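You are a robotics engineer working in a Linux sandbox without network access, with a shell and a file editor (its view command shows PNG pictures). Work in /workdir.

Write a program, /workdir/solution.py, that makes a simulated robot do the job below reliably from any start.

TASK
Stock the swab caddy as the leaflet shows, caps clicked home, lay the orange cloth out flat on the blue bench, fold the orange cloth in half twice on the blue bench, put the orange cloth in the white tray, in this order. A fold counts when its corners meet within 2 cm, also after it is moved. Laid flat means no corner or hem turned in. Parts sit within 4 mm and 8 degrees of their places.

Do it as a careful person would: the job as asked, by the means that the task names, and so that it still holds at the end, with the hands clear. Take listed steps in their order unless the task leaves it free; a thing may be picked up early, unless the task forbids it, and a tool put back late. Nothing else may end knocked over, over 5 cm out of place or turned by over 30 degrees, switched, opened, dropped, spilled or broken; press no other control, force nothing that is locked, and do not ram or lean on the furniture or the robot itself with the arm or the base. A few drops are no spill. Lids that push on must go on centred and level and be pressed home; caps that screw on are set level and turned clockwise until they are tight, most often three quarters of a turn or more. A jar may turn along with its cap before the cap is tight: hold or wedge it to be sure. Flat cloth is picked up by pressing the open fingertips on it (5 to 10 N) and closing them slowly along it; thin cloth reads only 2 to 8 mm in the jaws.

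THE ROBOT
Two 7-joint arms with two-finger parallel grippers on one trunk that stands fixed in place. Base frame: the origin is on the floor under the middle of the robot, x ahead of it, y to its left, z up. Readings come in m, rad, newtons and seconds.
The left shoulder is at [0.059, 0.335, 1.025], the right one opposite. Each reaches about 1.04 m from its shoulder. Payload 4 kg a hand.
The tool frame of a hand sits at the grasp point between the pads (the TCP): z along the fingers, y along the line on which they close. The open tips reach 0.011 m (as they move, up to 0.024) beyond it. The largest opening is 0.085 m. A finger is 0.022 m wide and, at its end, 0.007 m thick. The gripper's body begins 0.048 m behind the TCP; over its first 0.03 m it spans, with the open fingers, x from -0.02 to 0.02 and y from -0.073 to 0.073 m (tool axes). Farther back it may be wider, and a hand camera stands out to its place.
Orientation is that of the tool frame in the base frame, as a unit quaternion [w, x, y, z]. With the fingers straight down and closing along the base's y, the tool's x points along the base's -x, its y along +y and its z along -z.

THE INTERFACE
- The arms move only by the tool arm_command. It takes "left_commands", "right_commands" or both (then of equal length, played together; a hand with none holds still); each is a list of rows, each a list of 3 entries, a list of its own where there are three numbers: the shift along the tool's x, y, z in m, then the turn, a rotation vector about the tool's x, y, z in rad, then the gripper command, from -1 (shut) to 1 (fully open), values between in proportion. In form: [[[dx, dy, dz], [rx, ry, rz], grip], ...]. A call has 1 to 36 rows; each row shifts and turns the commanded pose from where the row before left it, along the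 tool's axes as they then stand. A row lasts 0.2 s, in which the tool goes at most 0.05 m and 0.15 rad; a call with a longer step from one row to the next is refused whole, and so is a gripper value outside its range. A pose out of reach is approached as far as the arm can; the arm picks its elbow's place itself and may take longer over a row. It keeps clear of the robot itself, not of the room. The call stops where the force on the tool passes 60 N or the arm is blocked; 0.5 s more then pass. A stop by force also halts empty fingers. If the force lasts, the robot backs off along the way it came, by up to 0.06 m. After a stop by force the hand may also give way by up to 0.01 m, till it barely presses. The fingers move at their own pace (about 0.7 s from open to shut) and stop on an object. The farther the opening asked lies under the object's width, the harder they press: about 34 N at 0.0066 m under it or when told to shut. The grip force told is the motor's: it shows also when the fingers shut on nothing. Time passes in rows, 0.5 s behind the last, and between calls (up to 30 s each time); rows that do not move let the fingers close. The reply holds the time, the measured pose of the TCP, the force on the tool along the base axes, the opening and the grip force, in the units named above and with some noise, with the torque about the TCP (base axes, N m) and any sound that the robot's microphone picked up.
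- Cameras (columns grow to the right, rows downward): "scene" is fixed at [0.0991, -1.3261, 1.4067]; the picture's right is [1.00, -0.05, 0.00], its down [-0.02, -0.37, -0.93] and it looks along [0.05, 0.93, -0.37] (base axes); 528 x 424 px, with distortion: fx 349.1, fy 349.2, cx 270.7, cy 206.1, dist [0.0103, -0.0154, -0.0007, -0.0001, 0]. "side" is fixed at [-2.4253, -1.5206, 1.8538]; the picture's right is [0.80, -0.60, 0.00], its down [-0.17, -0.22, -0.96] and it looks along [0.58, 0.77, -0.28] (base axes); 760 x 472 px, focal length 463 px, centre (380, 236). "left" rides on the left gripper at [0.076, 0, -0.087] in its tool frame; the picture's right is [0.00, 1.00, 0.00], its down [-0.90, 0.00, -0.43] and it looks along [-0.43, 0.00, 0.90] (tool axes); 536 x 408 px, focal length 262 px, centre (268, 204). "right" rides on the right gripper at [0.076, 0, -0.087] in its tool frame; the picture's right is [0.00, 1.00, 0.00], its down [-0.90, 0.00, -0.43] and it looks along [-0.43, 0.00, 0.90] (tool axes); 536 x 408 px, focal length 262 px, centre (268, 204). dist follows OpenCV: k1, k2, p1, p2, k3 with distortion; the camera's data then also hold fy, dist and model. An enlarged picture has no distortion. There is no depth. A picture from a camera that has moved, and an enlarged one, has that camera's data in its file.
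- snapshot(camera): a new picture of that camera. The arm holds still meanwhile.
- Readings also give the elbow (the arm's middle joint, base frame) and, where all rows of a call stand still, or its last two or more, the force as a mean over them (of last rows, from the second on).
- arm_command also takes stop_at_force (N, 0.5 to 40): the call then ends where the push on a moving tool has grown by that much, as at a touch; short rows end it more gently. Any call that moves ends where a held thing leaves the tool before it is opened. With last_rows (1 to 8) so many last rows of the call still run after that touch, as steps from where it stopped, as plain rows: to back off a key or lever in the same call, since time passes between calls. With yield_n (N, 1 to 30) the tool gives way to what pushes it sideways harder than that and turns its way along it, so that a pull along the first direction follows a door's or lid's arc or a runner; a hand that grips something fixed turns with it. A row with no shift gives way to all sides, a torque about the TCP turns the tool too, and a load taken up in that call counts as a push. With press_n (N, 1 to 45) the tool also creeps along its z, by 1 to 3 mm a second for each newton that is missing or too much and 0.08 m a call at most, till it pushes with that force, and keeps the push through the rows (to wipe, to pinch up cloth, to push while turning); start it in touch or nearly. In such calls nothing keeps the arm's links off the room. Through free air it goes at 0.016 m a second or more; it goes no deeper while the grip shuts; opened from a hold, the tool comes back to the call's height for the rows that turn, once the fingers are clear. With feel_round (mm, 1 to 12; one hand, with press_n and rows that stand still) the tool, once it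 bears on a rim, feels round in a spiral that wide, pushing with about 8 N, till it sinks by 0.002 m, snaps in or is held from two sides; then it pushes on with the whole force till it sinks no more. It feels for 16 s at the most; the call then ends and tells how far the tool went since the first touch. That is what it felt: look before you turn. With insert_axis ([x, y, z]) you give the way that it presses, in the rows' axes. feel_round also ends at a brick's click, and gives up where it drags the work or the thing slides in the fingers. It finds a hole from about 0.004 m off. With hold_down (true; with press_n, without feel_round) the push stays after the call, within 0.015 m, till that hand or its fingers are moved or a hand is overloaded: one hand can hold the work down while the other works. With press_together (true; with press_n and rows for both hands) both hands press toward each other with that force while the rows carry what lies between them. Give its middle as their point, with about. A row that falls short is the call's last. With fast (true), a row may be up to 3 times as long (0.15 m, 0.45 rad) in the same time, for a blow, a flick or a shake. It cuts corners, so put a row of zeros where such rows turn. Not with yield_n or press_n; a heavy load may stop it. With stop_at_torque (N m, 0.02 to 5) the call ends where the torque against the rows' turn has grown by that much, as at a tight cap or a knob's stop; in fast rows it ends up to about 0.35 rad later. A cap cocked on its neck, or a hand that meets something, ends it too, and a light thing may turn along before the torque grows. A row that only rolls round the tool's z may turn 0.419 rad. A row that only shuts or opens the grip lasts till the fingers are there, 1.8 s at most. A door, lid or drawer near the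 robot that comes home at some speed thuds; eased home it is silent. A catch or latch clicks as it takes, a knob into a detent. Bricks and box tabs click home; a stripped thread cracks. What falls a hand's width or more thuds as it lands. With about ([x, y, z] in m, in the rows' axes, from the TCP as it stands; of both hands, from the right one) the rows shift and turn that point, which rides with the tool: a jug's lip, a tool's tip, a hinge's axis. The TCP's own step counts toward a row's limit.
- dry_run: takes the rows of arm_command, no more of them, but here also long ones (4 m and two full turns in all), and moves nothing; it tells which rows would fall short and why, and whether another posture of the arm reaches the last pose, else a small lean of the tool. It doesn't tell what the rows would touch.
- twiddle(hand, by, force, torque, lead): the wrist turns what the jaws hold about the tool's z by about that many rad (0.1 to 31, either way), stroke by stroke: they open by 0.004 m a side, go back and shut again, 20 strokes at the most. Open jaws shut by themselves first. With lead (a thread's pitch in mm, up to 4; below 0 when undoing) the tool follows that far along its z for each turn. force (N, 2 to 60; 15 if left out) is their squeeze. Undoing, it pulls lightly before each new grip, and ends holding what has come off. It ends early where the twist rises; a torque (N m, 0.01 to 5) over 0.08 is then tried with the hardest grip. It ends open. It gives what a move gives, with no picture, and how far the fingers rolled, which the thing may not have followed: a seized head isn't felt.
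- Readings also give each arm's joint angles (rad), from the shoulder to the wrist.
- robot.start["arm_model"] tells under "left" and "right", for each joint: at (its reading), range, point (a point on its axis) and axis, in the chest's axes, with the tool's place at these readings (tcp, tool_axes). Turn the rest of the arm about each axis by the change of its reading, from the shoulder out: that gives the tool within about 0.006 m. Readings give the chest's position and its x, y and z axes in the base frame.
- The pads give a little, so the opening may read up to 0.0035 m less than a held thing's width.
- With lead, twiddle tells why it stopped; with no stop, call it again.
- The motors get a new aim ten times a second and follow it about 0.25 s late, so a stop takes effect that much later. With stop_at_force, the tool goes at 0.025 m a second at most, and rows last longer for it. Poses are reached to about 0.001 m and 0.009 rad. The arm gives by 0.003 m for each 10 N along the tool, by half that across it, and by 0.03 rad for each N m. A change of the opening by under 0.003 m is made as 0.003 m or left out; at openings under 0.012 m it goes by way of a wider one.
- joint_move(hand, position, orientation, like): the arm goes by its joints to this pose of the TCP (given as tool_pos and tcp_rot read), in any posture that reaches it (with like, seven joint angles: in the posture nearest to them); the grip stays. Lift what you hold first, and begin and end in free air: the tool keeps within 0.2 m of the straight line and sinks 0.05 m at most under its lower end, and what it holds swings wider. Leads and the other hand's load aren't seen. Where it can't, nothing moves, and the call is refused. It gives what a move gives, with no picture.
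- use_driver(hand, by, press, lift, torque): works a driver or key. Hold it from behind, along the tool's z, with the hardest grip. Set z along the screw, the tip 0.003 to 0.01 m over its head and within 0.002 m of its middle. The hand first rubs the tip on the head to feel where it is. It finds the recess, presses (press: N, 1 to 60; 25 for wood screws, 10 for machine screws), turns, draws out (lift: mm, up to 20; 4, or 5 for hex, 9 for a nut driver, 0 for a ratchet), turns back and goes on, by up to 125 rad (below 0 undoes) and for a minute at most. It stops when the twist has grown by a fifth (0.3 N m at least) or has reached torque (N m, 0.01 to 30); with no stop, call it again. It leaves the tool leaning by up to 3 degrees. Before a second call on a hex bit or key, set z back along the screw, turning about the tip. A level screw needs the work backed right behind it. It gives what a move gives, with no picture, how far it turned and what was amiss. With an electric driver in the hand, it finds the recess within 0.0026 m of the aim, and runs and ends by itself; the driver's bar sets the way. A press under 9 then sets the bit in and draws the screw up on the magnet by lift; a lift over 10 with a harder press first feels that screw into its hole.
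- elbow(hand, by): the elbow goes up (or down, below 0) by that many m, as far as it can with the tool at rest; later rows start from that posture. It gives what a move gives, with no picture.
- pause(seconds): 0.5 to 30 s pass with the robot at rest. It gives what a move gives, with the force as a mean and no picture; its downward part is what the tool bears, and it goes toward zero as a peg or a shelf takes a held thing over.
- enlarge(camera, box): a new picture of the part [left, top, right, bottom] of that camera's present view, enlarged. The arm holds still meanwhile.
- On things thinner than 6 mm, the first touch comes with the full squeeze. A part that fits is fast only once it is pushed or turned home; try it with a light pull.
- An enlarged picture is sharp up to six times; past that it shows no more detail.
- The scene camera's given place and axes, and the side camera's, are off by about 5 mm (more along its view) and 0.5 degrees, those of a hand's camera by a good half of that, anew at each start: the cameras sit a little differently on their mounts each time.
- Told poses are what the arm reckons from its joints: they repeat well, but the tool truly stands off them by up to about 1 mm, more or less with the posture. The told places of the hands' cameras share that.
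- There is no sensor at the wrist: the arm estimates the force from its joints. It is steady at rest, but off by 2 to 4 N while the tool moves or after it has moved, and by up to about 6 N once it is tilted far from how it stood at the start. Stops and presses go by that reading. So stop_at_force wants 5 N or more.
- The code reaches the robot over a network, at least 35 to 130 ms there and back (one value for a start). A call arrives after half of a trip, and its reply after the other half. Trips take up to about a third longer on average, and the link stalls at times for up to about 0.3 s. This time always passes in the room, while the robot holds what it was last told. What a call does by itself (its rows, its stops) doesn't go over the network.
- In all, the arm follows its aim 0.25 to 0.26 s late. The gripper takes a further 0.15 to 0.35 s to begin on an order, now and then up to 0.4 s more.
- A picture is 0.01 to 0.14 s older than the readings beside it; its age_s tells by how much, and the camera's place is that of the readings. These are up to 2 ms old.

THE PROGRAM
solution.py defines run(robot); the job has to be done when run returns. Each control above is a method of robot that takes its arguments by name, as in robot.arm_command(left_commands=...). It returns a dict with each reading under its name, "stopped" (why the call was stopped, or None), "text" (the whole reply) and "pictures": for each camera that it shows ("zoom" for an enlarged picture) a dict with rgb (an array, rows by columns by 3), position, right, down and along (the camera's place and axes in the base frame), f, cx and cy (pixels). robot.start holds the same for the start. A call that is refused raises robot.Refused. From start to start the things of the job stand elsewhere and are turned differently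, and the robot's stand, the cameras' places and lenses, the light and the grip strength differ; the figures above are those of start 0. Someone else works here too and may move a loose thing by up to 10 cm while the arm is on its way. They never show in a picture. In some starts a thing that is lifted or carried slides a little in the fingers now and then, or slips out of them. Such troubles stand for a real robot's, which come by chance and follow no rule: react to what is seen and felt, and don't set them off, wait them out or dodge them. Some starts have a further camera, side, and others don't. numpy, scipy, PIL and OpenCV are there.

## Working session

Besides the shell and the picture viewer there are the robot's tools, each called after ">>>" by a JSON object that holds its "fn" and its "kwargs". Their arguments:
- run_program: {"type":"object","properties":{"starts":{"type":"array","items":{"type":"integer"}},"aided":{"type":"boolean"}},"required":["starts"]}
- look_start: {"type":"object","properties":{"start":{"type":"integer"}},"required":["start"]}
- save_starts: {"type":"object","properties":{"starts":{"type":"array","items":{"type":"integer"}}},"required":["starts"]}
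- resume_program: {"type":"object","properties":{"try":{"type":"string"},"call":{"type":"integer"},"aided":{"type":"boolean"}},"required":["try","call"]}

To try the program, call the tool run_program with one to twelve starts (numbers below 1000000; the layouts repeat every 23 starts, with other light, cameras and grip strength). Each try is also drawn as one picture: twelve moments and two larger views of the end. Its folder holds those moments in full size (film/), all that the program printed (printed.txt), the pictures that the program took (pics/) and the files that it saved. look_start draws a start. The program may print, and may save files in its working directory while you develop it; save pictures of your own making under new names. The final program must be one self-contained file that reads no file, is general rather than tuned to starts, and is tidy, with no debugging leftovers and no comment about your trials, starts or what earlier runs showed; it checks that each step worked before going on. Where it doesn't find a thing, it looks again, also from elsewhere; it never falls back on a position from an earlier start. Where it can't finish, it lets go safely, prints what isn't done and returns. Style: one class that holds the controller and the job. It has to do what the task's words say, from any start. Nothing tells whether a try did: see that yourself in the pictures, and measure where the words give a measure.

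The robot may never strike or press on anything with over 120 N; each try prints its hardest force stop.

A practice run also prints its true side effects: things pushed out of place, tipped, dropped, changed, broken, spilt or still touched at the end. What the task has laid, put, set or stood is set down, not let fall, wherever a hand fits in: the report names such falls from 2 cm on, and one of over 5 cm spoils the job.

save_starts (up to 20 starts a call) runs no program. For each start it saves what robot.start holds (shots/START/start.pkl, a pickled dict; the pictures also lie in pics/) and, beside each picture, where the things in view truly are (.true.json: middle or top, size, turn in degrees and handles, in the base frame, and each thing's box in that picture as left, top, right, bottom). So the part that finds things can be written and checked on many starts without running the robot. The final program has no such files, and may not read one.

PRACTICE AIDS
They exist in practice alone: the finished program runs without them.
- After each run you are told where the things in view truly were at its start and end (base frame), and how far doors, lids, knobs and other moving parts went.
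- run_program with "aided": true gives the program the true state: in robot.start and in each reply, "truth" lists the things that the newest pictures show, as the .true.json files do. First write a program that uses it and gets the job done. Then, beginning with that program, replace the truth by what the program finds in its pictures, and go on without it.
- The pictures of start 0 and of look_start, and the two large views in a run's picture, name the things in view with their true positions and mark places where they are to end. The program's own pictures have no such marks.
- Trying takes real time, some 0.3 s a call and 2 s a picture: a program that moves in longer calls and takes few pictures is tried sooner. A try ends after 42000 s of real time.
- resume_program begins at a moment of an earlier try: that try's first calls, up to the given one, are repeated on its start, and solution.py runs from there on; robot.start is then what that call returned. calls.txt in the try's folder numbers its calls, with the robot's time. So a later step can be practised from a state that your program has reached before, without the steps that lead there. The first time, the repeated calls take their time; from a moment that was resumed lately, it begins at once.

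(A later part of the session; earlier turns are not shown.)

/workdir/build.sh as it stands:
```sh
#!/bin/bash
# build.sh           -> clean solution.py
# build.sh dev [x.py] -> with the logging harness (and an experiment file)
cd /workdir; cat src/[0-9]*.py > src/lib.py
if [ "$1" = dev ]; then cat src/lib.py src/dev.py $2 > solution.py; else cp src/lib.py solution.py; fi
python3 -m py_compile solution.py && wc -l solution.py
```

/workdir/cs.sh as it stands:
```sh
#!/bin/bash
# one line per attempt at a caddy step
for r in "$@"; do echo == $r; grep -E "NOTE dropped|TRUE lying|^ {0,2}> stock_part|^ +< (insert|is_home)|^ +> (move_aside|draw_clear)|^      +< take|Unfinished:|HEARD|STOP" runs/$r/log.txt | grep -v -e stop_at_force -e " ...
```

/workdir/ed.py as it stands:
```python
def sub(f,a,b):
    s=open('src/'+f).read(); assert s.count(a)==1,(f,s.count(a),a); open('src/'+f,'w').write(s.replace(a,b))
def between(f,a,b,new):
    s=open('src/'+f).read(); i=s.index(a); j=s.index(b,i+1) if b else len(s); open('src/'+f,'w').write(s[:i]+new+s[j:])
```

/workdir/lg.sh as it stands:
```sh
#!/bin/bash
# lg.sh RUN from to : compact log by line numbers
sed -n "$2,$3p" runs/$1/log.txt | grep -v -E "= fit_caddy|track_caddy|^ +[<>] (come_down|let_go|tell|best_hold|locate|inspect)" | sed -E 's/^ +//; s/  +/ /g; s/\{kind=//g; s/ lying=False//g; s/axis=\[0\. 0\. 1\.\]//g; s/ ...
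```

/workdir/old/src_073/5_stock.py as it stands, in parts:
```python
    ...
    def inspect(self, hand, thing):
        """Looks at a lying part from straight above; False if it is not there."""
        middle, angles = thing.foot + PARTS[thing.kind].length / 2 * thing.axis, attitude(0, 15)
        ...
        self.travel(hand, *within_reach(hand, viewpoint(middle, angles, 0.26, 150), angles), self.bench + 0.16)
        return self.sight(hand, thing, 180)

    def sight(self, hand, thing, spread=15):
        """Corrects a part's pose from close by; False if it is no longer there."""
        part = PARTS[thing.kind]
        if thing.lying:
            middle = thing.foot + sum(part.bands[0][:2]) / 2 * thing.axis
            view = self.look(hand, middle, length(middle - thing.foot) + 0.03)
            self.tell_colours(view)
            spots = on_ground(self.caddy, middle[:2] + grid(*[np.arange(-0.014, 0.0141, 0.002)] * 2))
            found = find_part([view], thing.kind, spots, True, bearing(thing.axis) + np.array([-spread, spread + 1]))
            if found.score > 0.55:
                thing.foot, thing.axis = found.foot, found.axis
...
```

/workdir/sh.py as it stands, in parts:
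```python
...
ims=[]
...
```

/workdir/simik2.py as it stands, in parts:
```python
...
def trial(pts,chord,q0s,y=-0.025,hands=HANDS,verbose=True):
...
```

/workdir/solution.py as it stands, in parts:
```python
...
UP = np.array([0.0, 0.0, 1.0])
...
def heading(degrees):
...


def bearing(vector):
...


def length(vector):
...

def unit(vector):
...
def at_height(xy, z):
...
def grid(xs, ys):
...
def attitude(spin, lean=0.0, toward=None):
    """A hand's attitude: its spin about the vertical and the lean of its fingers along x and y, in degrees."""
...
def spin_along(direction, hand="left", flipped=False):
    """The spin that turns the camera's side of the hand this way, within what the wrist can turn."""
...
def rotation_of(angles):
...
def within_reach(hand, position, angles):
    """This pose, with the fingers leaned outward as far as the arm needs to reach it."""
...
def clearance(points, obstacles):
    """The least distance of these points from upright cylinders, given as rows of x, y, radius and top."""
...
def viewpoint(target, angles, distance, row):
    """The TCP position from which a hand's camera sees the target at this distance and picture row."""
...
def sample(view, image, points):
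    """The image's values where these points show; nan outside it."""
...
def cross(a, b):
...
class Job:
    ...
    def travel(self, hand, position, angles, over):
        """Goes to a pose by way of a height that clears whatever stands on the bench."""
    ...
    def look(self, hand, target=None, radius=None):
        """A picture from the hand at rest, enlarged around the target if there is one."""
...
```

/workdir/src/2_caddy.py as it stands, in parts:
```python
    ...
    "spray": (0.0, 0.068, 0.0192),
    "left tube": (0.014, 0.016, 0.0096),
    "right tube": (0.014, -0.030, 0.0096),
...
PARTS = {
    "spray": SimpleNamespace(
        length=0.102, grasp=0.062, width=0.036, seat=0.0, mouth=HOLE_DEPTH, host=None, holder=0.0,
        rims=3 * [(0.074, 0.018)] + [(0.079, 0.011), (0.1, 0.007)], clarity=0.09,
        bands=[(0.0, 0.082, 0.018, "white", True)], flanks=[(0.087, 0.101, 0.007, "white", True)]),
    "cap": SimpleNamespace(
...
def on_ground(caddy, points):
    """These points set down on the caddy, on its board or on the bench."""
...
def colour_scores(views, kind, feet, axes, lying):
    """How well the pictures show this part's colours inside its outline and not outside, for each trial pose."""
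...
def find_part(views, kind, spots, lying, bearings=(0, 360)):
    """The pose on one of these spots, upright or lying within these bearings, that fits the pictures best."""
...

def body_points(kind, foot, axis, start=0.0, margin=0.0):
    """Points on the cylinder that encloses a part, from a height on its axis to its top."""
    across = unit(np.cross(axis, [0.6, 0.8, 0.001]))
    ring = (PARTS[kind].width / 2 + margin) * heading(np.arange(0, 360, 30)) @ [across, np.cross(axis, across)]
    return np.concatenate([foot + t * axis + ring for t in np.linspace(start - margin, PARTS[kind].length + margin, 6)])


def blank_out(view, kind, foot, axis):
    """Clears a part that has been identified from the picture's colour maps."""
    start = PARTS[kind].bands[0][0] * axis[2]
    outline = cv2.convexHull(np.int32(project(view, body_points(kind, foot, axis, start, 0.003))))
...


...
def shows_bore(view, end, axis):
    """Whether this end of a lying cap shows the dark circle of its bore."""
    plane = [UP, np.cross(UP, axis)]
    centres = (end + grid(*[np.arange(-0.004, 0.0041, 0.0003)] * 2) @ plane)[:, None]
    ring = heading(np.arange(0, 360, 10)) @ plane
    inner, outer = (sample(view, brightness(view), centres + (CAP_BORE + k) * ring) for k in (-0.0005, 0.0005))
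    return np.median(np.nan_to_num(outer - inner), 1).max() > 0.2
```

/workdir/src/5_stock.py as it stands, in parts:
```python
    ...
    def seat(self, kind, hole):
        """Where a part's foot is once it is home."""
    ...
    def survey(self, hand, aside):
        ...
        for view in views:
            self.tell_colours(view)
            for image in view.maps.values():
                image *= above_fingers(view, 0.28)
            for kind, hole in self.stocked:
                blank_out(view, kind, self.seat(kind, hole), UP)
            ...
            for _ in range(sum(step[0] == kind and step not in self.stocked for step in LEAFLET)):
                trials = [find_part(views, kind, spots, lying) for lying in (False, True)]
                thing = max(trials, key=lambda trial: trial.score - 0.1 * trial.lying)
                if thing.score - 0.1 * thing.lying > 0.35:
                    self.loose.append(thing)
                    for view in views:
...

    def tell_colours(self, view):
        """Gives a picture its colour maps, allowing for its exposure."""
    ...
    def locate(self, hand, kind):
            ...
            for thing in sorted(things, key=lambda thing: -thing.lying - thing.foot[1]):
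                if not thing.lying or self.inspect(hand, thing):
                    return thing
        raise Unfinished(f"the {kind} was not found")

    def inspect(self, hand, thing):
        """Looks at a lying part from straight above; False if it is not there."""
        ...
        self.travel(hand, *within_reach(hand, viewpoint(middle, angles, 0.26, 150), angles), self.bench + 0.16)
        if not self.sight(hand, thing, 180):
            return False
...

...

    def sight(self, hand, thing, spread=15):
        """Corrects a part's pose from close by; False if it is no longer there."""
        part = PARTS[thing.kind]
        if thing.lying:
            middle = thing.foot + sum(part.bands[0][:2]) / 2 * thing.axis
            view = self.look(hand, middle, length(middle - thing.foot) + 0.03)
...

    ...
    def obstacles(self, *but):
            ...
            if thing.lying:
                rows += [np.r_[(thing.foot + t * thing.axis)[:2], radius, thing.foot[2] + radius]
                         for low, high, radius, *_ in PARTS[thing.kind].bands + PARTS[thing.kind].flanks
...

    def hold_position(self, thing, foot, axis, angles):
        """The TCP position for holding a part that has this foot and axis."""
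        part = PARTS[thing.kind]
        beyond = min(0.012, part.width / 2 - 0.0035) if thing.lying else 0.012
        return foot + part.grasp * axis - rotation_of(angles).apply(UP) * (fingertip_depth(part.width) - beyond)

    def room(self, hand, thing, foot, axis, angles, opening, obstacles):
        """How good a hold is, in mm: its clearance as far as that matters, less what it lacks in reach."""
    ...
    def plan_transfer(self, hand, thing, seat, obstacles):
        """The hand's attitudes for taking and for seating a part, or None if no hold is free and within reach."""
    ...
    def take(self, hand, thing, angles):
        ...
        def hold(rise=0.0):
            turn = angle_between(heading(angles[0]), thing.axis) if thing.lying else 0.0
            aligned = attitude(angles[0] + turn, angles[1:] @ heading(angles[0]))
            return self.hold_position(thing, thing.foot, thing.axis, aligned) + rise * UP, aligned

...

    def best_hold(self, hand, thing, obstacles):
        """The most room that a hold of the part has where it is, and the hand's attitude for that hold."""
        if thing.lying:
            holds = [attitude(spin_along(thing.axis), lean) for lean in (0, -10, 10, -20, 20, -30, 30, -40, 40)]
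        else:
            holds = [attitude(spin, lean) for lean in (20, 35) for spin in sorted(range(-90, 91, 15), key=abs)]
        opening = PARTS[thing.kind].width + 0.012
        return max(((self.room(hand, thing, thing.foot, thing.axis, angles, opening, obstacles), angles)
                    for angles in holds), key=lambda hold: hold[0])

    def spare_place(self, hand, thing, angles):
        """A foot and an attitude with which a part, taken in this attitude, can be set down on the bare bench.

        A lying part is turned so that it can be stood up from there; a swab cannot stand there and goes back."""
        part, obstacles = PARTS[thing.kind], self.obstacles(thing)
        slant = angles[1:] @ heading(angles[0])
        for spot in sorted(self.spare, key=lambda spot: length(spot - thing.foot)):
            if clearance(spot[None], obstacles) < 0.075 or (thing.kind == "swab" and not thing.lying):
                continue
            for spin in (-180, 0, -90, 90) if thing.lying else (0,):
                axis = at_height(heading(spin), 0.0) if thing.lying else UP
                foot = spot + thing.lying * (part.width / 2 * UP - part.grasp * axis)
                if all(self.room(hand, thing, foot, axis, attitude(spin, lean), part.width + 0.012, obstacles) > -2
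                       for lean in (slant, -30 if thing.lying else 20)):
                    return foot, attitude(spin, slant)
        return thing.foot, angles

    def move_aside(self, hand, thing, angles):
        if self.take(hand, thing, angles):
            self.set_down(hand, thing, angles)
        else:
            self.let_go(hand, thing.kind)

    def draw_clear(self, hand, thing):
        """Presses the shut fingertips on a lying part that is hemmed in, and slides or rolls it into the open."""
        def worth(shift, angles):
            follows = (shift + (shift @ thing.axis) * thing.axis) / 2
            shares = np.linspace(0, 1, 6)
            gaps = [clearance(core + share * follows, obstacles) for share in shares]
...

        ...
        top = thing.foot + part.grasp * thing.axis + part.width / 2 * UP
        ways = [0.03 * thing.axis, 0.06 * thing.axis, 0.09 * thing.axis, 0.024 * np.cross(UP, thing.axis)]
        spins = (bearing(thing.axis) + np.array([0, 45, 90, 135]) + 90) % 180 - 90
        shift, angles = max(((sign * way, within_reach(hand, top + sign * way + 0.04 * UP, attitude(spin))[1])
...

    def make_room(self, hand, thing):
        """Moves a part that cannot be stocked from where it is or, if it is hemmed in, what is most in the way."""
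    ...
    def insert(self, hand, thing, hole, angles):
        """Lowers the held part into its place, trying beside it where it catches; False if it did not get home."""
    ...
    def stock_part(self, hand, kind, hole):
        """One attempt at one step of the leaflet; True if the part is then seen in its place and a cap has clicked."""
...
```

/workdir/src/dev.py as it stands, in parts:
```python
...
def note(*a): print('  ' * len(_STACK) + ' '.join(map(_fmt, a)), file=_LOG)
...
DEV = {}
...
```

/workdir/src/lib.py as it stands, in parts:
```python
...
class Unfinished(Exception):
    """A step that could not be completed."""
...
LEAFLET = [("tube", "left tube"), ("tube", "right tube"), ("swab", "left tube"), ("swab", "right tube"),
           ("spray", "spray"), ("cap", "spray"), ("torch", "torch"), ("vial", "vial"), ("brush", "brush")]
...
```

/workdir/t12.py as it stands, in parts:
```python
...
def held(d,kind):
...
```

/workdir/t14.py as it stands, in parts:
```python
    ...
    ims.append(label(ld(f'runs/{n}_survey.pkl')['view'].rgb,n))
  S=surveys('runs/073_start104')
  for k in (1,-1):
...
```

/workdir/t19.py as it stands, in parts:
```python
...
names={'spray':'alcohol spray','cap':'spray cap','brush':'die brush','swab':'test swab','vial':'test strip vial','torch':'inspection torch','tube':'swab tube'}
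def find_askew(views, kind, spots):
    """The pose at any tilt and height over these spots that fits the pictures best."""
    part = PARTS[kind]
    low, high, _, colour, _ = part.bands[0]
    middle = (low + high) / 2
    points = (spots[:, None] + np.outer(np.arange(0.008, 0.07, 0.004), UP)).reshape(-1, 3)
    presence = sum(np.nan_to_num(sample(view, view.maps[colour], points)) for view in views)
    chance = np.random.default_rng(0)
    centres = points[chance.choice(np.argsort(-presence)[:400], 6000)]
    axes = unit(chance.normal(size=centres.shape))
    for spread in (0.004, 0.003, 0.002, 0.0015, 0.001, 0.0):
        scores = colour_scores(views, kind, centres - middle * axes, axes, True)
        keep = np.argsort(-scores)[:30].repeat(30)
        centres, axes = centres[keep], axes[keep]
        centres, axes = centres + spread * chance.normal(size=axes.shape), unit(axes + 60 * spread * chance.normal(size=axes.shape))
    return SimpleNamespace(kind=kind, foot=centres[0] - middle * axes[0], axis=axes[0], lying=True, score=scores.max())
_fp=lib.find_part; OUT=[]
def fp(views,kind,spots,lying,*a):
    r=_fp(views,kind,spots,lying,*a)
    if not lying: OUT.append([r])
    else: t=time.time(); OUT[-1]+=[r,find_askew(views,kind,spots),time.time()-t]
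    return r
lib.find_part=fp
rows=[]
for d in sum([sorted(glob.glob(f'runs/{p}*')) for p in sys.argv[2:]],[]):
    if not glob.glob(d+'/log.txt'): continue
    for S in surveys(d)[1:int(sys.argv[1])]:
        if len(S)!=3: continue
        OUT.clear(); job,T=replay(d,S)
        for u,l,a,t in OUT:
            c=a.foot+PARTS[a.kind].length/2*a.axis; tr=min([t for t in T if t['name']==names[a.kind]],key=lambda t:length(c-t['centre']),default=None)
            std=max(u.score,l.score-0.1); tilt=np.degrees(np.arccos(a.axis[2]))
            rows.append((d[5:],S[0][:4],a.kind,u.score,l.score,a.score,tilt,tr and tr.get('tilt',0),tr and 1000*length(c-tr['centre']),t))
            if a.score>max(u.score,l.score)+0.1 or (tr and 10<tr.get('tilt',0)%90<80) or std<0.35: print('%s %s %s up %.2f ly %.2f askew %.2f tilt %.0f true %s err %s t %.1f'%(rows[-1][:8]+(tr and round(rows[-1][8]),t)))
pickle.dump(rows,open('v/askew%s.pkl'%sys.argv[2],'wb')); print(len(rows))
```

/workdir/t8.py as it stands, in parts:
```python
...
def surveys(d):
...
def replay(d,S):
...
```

```bash
cd /workdir && python3 - <<'E'
from ed import *
sub('2_caddy.py','''def body_points(kind, foot, axis, start=0.0, margin=0.0):
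    """Points on the cylinder that encloses a part, from a height on its axis to its top."""
    across = unit(np.cross(axis, [0.6, 0.8, 0.001]))
    ring = (PARTS[kind].width / 2 + margin) * heading(np.arange(0, 360, 30)) @ [across, np.cross(axis, across)]
''','''def find_askew(views, kind, spots):
    """The pose at any tilt and height over these spots that fits the pictures best."""
    low, high, _, colour, _ = PARTS[kind].bands[0]
    points = (spots[:, None] + np.outer(np.arange(0.008, 0.07, 0.004), UP)).reshape(-1, 3)
    presence = sum(np.nan_to_num(sample(view, view.maps[colour], points)) for view in views)
    chance = np.random.default_rng(0)
    centres = points[chance.choice(np.argsort(-presence)[:400], 6000)]
    axes = unit(chance.normal(size=centres.shape))
    for spread in (0.004, 0.003, 0.002, 0.0015, 0.001, 0.0):
        scores = colour_scores(views, kind, centres - (low + high) / 2 * axes, axes, True)
        keep = np.argsort(-scores)[:30].repeat(30)
        shifts, turns = chance.normal(0.0, spread, (2, len(keep), 3))
        centres, axes = centres[keep] + shifts, unit(axes[keep] + 60 * turns)
    return SimpleNamespace(kind=kind, foot=centres[0] - (low + high) / 2 * axes[0], axis=axes[0], lying=True,
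                           score=scores.max())


def is_askew(thing):
    """Whether a fallen part leans on something or stands on its head."""
    return thing.lying and abs(thing.axis[2]) > 0.25


def find_loose(views, kind, spots):
    """The part as it stands, lies or leans on one of these spots, or None."""
    trials = [find_part(views, kind, spots, lying) for lying in (False, True)]
    thing = max(trials, key=lambda trial: trial.score - 0.1 * trial.lying)
    if kind != "cap":
        other = find_askew(views, kind, spots)
        if is_askew(other) and other.axis[2] < 0.97 and other.score > max(trial.score for trial in trials) + 0.1:
            thing = other
    return thing if thing.score - 0.1 * thing.lying > 0.35 else None


def plane_across(axis):
    across = unit(np.cross(axis, [0.6, 0.8, 0.001]))
    return np.array([across, np.cross(axis, across)])


def body_points(kind, foot, axis, start=0.0, margin=0.0):
    """Points on the cylinder that encloses a part, from a height on its axis to its top."""
    ring = (PARTS[kind].width / 2 + margin) * heading(np.arange(0, 360, 30)) @ plane_across(axis)
''')
sub('2_caddy.py','start = PARTS[kind].bands[0][0] * axis[2]','start = PARTS[kind].bands[0][0] * max(axis[2], 0.0)')
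sub('2_caddy.py','''    """Whether this end of a lying cap shows the dark circle of its bore."""
    plane = [UP, np.cross(UP, axis)]
    centres = (end + grid(*[np.arange(-0.004, 0.0041, 0.0003)] * 2) @ plane)[:, None]
    ring = heading(np.arange(0, 360, 10)) @ plane
''','''    """Whether this end of the cap shows the dark circle of its bore."""
    centres = (end + grid(*[np.arange(-0.004, 0.0041, 0.0003)] * 2) @ plane_across(axis))[:, None]
    ring = heading(np.arange(0, 360, 10)) @ plane_across(axis)
''')
sub('5_stock.py','''                trials = [find_part(views, kind, spots, lying) for lying in (False, True)]
                thing = max(trials, key=lambda trial: trial.score - 0.1 * trial.lying)
                if thing.score - 0.1 * thing.lying > 0.35:
''','''                thing = find_loose(views, kind, spots)
                if thing is not None:
''')
sub('5_stock.py','''                if not thing.lying or self.inspect(hand, thing):
                    return thing
''','''                if not thing.lying or self.inspect(hand, thing):
                    if kind == "cap":
                        self.tell_ends(hand, thing)
                    return thing
''')
between('5_stock.py','''        if not self.sight(hand, thing, 180):''','''    def sight(''','''        return self.sight(hand, thing, 180)

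    def tell_ends(self, hand, thing):
        """Points the cap's axis at its closed end."""
        half = PARTS[thing.kind].length / 2
        middle, away = thing.foot + half * thing.axis, thing.axis * np.sign(thing.axis @ [1, 0, -1] or 1.0)
        end, angles = middle - half * away, attitude(bearing(away) * thing.lying, 30)
        self.travel(hand, *within_reach(hand, viewpoint(end, angles, 0.28, 60), angles), self.bench + 0.16)
        thing.axis = away if shows_bore(self.look(hand, end, 0.03), end, away) else -away
        thing.foot, thing.lying = middle - half * thing.axis, thing.axis[2] < 0.5

''')
sub('5_stock.py','''            self.tell_colours(view)
            spots = on_ground(self.caddy, middle[:2]''','''            self.tell_colours(view)
            if is_askew(thing):
                return colour_scores([view], thing.kind, thing.foot[None], thing.axis[None], True)[0] > 0.2
            spots = on_ground(self.caddy, middle[:2]''')
sub('5_stock.py','''np.r_[(thing.foot + t * thing.axis)[:2], radius, thing.foot[2] + radius]''','''np.insert(thing.foot + t * thing.axis + radius * UP, 2, radius)''')
sub('5_stock.py','''        beyond = min(0.012, part.width / 2 - 0.0035) if thing.lying else 0.012
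''','''        beyond = min(0.004 if is_askew(thing) else 0.012, part.width / 2 - 0.0035 if thing.lying else 0.012)
''')
sub('5_stock.py','''        if thing.lying:
            takes = [(lean, spin_along''','''        if is_askew(thing):
            return None
        if thing.lying:
            takes = [(lean, spin_along''')
sub('5_stock.py','''thing.axis) if thing.lying else 0.0
            aligned''','''thing.axis) if thing.lying and not is_askew(thing) else 0.0
            aligned''')
between('5_stock.py','''    def best_hold(''','''    def move_aside(''','''    def best_hold(self, hand, thing, obstacles):
        """The most room that a hold of the part has where it is, and the hand's attitude for that hold."""
        if is_askew(thing):
            spins = sorted(range(-195, 151, 15), key=abs)
            holds = [attitude(spin, lean) for lean in (20, 35, 0, -20) for spin in spins]
            holds = [angles for angles in holds
                     if (np.abs(rotation_of(angles).inv().apply(thing.axis)) < (1.0, 0.14, 0.87)).all()]
        elif thing.lying:
            holds = [attitude(spin_along(thing.axis), lean) for lean in (0, -10, 10, -20, 20, -30, 30, -40, 40)]
        else:
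            holds = [attitude(spin, lean) for lean in (20, 35) for spin in sorted(range(-90, 91, 15), key=abs)]
        opening = PARTS[thing.kind].width + 0.012
        return max(((self.room(hand, thing, thing.foot, thing.axis, angles, opening, obstacles), angles)
                    for angles in holds), key=lambda hold: hold[0])

    def spare_place(self, hand, thing, angles):
        """A foot and an attitude with which a part, taken in this attitude, can be set down on the bare bench.

        A fallen part is laid level and so that it can be stood up from there; a swab cannot stand and goes back."""
        def axis_at(spin, lean):
            return rotation_of(attitude(spin, lean)).apply(self.held[1])

        part, obstacles = PARTS[thing.kind], self.obstacles(thing)
        slant = angles[1:] @ heading(angles[0])
        if is_askew(thing):
            slant = min(range(-30, 51, 5), key=lambda lean: abs(axis_at(0, lean)[2]))
        for spot in sorted(self.spare, key=lambda spot: length(spot - thing.foot)):
            if clearance(spot[None], obstacles) < 0.075 or (thing.kind == "swab" and not thing.lying):
                continue
            for spin in (-180, 0, -90, 90) if thing.lying else (0,):
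                axis = axis_at(spin, slant)
                foot = spot + thing.lying * ((part.width / 2 + part.grasp * max(axis[2], 0)) * UP - part.grasp * axis)
                if all(self.room(hand, thing, foot, axis, attitude(spin, lean), part.width + 0.012, obstacles) > -2
                       for lean in (slant, -30 if thing.lying else 20)):
                    return foot, attitude(spin, slant)
        return thing.foot, angles

''')
sub('5_stock.py','''            follows = (shift + (shift @ thing.axis) * thing.axis) / 2''','''            follows = (shift + (shift @ along) * along) / 2''')
sub('5_stock.py','''        ways = [0.03 * thing.axis, 0.06 * thing.axis, 0.09 * thing.axis, 0.024 * np.cross(UP, thing.axis)]
''','''        along = at_height(heading(bearing(thing.axis)), 0.0)
        ways = [0.03 * along, 0.06 * along, 0.09 * along, 0.024 * np.cross(UP, along)]
''')
E
./build.sh; awk 'length>120' solution.py; cat > t20.py <<'E'
from t8 import *
for d,k,kind in (('runs/077_start202',1,'swab'),('runs/073_start105',2,'tube'),('runs/073_start104',1,'tube')):
    job,T=replay(d,surveys(d)[k]); print(d,[(t.kind,t.lying,is_askew(t)) for t in job.loose if t.lying])
    th=[t for t in job.loose if t.kind==kind and t.lying][0]; print(th)
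    def aside(h,o,a):
        job.held=rotation_of(a).inv().apply([o.foot-job.hold_position(o,o.foot,o.axis,a),o.axis])
        f,b=job.spare_place(h,o,a); o.axis=rotation_of(b).apply(job.held[1]); o.foot=f; print('aside',o.kind,a,'->',f,b,o.axis)
    job.move_aside=aside; job.draw_clear=lambda *a:print('draw')
    for k in range(5):
        p=job.plan_transfer('left',th,job.seat(kind,'left tube'),job.obstacles(th))
        if p: print(p); break
        job.make_room('left',th)
E
python3 t20.py
```

```text
1815 solution.py
runs/077_start202 [('brush', True, np.False_), ('swab', True, np.True_)]
namespace(kind='swab', foot=array([0.747, 0.335, 0.811]), axis=array([-0.884,  0.066, -0.463]), lying=True, score=np.float64(0.47914285336073253))
aside spray [ 0. 20.  0.] -> [0.688 0.478 0.74 ] [ 0. 20.  0.] [ 0. -0.  1.]
aside cap [75.     9.059 33.807] -> [0.588 0.477 0.74 ] [ 0. 35.  0.] [ 0. -0.  1.]
aside swab [ 0. 20.  0.] -> [0.684 0.093 0.749] [-180.   10.    0.] [ 0.997 -0.066  0.042]
aside swab [-3.788  9.978 -0.661] -> [0.74  0.088 0.749] [-180.  -10.   -0.] [-0.999 -0.     0.042]
(array([-180.,    9.,    0.]), array([ 0.552, 80.996,  0.78 ]))
runs/073_start105 [('brush', True, np.False_), ('tube', True, np.True_)]
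namespace(kind='tube', foot=array([0.6  , 0.376, 0.787]), axis=array([-0.845, -0.22 , -0.488]), lying=True, score=np.float64(0.7501770579025809))
aside tube [15.    19.319  5.176] -> [0.528 0.479 0.748] [-180.   10.    0.] [ 1.    -0.006  0.014]
(array([-0.367, -9.   ,  0.058]), array([49.993, 52.074, 62.043]))
runs/073_start104 [('brush', True, np.False_), ('tube', True, np.True_)]
namespace(kind='tube', foot=array([0.593, 0.341, 0.768]), axis=array([-0.921,  0.274, -0.277]), lying=True, score=np.float64(0.7089093668557962))
aside tube [-15.     19.319  -5.176] -> [0.528 0.481 0.75 ] [-180.   -5.   -0.] [ 0.999 -0.027 -0.019]
(array([-1.533, -8.997,  0.241]), array([-49.893,  52.182, -61.952]))
```

```bash
cd /workdir && python3 - <<'E'
from ed import *
sub('5_stock.py','middle - half * thing.axis, thing.axis[2] < 0.5','middle - half * thing.axis, bool(thing.axis[2] < 0.5)')
between('5_stock.py','''            for spin in (-180, 0, -90, 90) if thing.lying else (0,):''','''        return thing.foot, angles''','''            for way in (-180, 0, -90, 90) if thing.lying else (0,):
                spin = spin_along(heading(way - thing.lying * bearing(axis_at(0, slant))))
                axis = axis_at(spin, slant)
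                foot = spot + thing.lying * ((part.width / 2 + part.grasp * max(axis[2], 0)) * UP - part.grasp * axis)
                if all(self.room(hand, thing, foot, axis, hold, part.width + 0.012, obstacles) > -2
                       for hold in (attitude(spin, slant), attitude(way, -30 if thing.lying else 20))):
                    return foot, attitude(spin, slant)
''')
E
./build.sh; python3 t20.py | grep aside; cat > res.py <<'E'
# res.py RUN CALL N -> harness that goes on stocking N steps with the job's state of that moment
import sys,glob,pickle
run,call,n=sys.argv[1],int(sys.argv[2]),int(sys.argv[3])
f=[f for f in sorted(glob.glob(f'runs/{run}/*.pkl')) if int(f.split('/')[-1][:4])>=call][0]
J=pickle.load(open(f,'rb'))['job']; J['loose']=[]; J.setdefault('spare',[])
open('x_res.py','w').write(f'''
def main(job):
    vars(job).update(_pk.loads({pickle.dumps(J)!r}))
    for kind,hole in [s for s in LEAFLET if s not in job.stocked][:{n}]:
        if not any(job.stock_part('left',kind,hole) for _ in range(12)): raise Unfinished(kind)
        job.stocked.append((kind,hole))
def after_survey(r,job,*a):
    for t in job.robot.truth or []:
        if t.get('tilt',0)>20 and t['name']!='die brush': note('TRUE lying',t['name'],t['centre'],t['yaw'],t['tilt'])
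DEV.update(main=main,after_survey=after_survey); DEV['quiet']|={{'best_hold','is_free'}}
'''); print(f,J['stocked'])
E
grep -n -B14 -m1 "spray cap.* 180$" runs/072_start0/log.txt | grep -E "#|TRUE" | cut -c1-90;  grep -E "#1[34][0-9] " runs/073_start105/log.txt | cut -c1-80 | sed -n 6,14p; python3 res.py 077_start202 119 2 && ./build.sh dev "x_cl.py x_res.py"
```

```text
1816 solution.py
aside spray [ 0. 20.  0.] -> [0.688 0.478 0.74 ] [ 0. 20.  0.] [ 0. -0.  1.]
aside cap [75.     9.059 33.807] -> [0.588 0.477 0.74 ] [ 0. 35.  0.] [ 0. -0.  1.]
aside swab [ 0. 20.  0.] -> [0.74  0.088 0.749] [ 3.788 -9.978 -0.661] [-0.999  0.     0.042]
aside tube [15.    19.319  5.176] -> [0.654 0.478 0.748] [  0.367 -10.     -0.064] [-1.    -0.     0.014]
aside tube [-15.     19.319  -5.176] -> [0.654 0.48  0.75 ] [1.533 4.998 0.134] [-1.     0.    -0.019]
1276-        #636 pic 0636_survey
1289-      TRUE lying die brush (0.688, 0.194, 0.754) -91 90
1290:      TRUE lying spray cap (0.637, 0.397, 0.762) -75 180
          #135 t176.3 l [0.6018, 0.3755, 0.8402] F[0.8, -0.7, 1.9] op 0.0244  
          #136 t177.4 l [0.6018, 0.3756, 0.9199] F[0.7, -1.2, 1.3] op 0.0244  
      #137 t179.2 l [0.7434, 0.3045, 0.9052] F[0.3, -1.3, 2.0] op 0.0244  
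      #139 pic 0139_is_home
        #140 t182.2 l [0.6015, 0.2891, 1.0558] F[0.3, -1.5, -0.8] op 0.0848  
        #142 pic 0142_survey
        #143 t184.7 l [0.6045, 0.1705, 1.0298] F[1.5, -1.5, -0.9] op 0.0848  
        #145 pic 0145_survey
        #146 t188.5 l [0.6055, 0.4074, 1.0284] F[0.6, -0.8, 0.6] op 0.0848  
runs/077_start202/0119_is_home.pkl [('tube', 'left tube'), ('tube', 'right tube')]
1921 solution.py
```

>>> {"fn": "resume_program", "kwargs": {"try": "077_start202", "call": 119, "aided": true}}

```text
start 202: the program ran to its end; ended at 490 s after 252 calls; force stops 0; side effects: none; picture: runs/078_start202/film.png
truly, at the start (base frame, m): alcohol spray middle [0.685, 0.375, 0.799], turned -90.0 degrees; swab tube middle [0.6, 0.375, 0.785], turned -90.0 degrees; swab tube middle [0.6, 0.325, 0.785], turned -90.0 degrees; inspection torch middle [0.685, 0.25, 0.79], turned -90.0 degrees; die brush middle [0.689, 0.19, 0.754], turned -90.0 degrees; test strip vial middle [0.733, 0.33, 0.776], turned -90.0 degrees; spray cap middle [0.685, 0.312, 0.762], turned -90.0 degrees; test swab middle [0.599, 0.258, 0.786], turned -90.0 degrees; test swab middle [0.602, 0.204, 0.786], turned -90.0 degrees; orange cloth middle [0.745, -0.081, 0.76], its own corners [[0.823, -0.037, 0.741], [0.801, -0.12, 0.741], [0.777, -0.111, 0.785], [0.708, 0.019, 0.741]], 24% lying open; blue bench top [0.81, 0.05, 0.74], turned -90.0 degrees; white tray top [0.66, -0.36, 0.744], turned -107.0 degrees; cloth tray middle [0.66, -0.36, 0.752], turned -107.0 degrees; caddy board middle [0.71, 0.29, 0.769], turned -90.0 degrees; swab caddy middle [0.81, 0.29, 0.765], turned -90.0 degrees
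truly, at the end (base frame, m): alcohol spray middle [0.684, 0.373, 0.799], turned -89.0 degrees; swab tube middle [0.823, 0.305, 0.791], turned -89.0 degrees; swab tube middle [0.824, 0.26, 0.791], turned -89.0 degrees; inspection torch middle [0.685, 0.248, 0.79], turned -89.0 degrees; die brush middle [0.689, 0.188, 0.754], turned -90.0 degrees; test strip vial middle [0.732, 0.328, 0.776], turned -89.0 degrees; spray cap middle [0.685, 0.31, 0.762], turned -89.0 degrees; test swab middle [0.688, 0.344, 0.786], turned 110.0 degrees; test swab middle [0.603, 0.201, 0.786], turned -89.0 degrees; orange cloth middle [0.745, -0.081, 0.76], its own corners [[0.823, -0.037, 0.741], [0.801, -0.12, 0.741], [0.777, -0.111, 0.785], [0.708, 0.019, 0.741]], 24% lying open; blue bench top [0.81, 0.05, 0.74], turned -90.0 degrees; white tray top [0.66, -0.36, 0.744], turned -107.0 degrees; caddy board middle [0.71, 0.288, 0.769], turned -89.0 degrees; swab caddy middle [0.81, 0.289, 0.765], turned -89.0 degrees; caddy leaflet middle [0.99, 0.384, 0.873], turned -89.0 degrees; cloth tray middle [0.66, -0.36, 0.752], turned -107.0 degrees
truly, parts that move: pink mailer front wall turns from 90 (shut) to 0 (open) degrees: 0 at the start, 0 to 0 on the way, 0 at the end
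```

```bash
cd /workdir; r=$(ls runs | tail -1); ./cs.sh $r; tail -3 runs/$r/log.txt | cut -c1-200
```

```text
== 078_start202

swab: test swab (0.688, 0.344, 0.786) 113 180 | move_aside spray 0.685 0.373 F | take F |
swab: test swab (0.688, 0.344, 0.786) 113 180 | move_aside spray 0.684 0.373 F | take F |
swab: test swab (0.688, 0.344, 0.786) 113 180 | move_aside spray 0.684 0.373 F | take F |
swab: test swab (0.688, 0.344, 0.786) 113 180 | move_aside spray 0.684 0.373 F | take F |
swab: test swab (0.688, 0.344, 0.786) 112 180 | move_aside spray 0.684 0.373 F | take F |
swab: test swab (0.688, 0.344, 0.786) 112 180 | move_aside spray 0.684 0.373 F | take F |
swab: test swab (0.688, 0.344, 0.786) 111 180 | move_aside spray 0.684 0.373 F | take F |
swab: test swab (0.688, 0.344, 0.786) 112 180 | move_aside spray 0.684 0.373 F | take F |
swab: test swab (0.688, 0.344, 0.786) 111 180 | move_aside spray 0.684 0.373 F | take F |
swab: test swab (0.688, 0.344, 0.786) 111 180 | move_aside spray 0.684 0.373 F | take F |
swab: test swab (0.688, 0.344, 0.786) 111 180 | move_aside spray 0.685 0.373 F | take F |
swab: test swab (0.688, 0.344, 0.786) 110 180 | move_aside spray 0.684 0.373 F | take F |<run_path>.Unfinished: swab |
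                                                                     ^^^^^^^^^^^^^^^^^^^^^^
<run_path>.Unfinished: swab
```

```bash
cd /workdir; n=$(grep -n "> move_aside" runs/078_start202/log.txt | head -1 | cut -d: -f1); ./lg.sh 078_start202 $((n-10)) $((n+18)) 160; python3 sh.py 078_start202 3 0.8 0 24
```

```text
#10 t177.7 l [0.6571, 0.3357, 0.9481] F[1.7, -0.1, 0.2] op 0.0851 
> sight swab foot=[0.7478 0.33 0.8089] axis=[-0.8938 0.1355 -0.4275] lying=True s=0.4735} 180
#12 pic 0012_sight
< sight True
> transfer swab foot=[0.7478 0.33 0.8089] axis=[-0.8938 0.1355 -0.4275] lying=True s=0.4735} left tube
> plan_transfer swab foot=[0.7478 0.33 0.8089] axis=[-0.8938 0.1355 -0.4275] lying=True s=0.4735} [0.8242 0.3057 0.7726] <(33, 4)>
< plan_transfer None
> make_room swab foot=[0.7478 0.33 0.8089] axis=[-0.8938 0.1355 -0.4275] lying=True s=0.4735}
> move_aside spray foot=[0.6852 0.3733 0.7476]  s=0.7423} [ 0. 20. 0.]
> take spray foot=[0.6852 0.3733 0.7476]  s=0.7423} [ 0. 20. 0.]
#13 t180.1 l [0.6816, 0.3733, 0.8997] F[1.5, -0.6, -0.8] op 0.0483 
> sight spray foot=[0.6852 0.3733 0.7476]  s=0.7423}
#15 pic 0015_sight
= find_rim (spray) [0.6844 0.3738 0.7476]
< sight True
#16 t182.0 l [0.6806, 0.3745, 0.8997] F[1.8, 0.0, -1.2] op 0.0483 
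#17 t185.3 l [0.6816, 0.3734, 0.845] F[1.9, 0.9, 0.9] op 0.0483 stop_at_force=6 STOP r14 touch
#18 t186.6 l [0.6806, 0.3728, 0.8447] F[1.8, 0.3, -0.7] op 0.0413 
#19 t187.9 l [0.6813, 0.3741, 0.8395] F[1.2, 0.6, -0.5] op 0.0413 stop_at_force=6 STOP r4 touch
< take False
#20 t188.7 l [0.6804, 0.3737, 0.84] F[1.5, 0.7, -1.2] op 0.0413 
#21 t189.8 l [0.68, 0.3736, 0.9194] F[1.7, 1.7, -0.4] op 0.0413 
```

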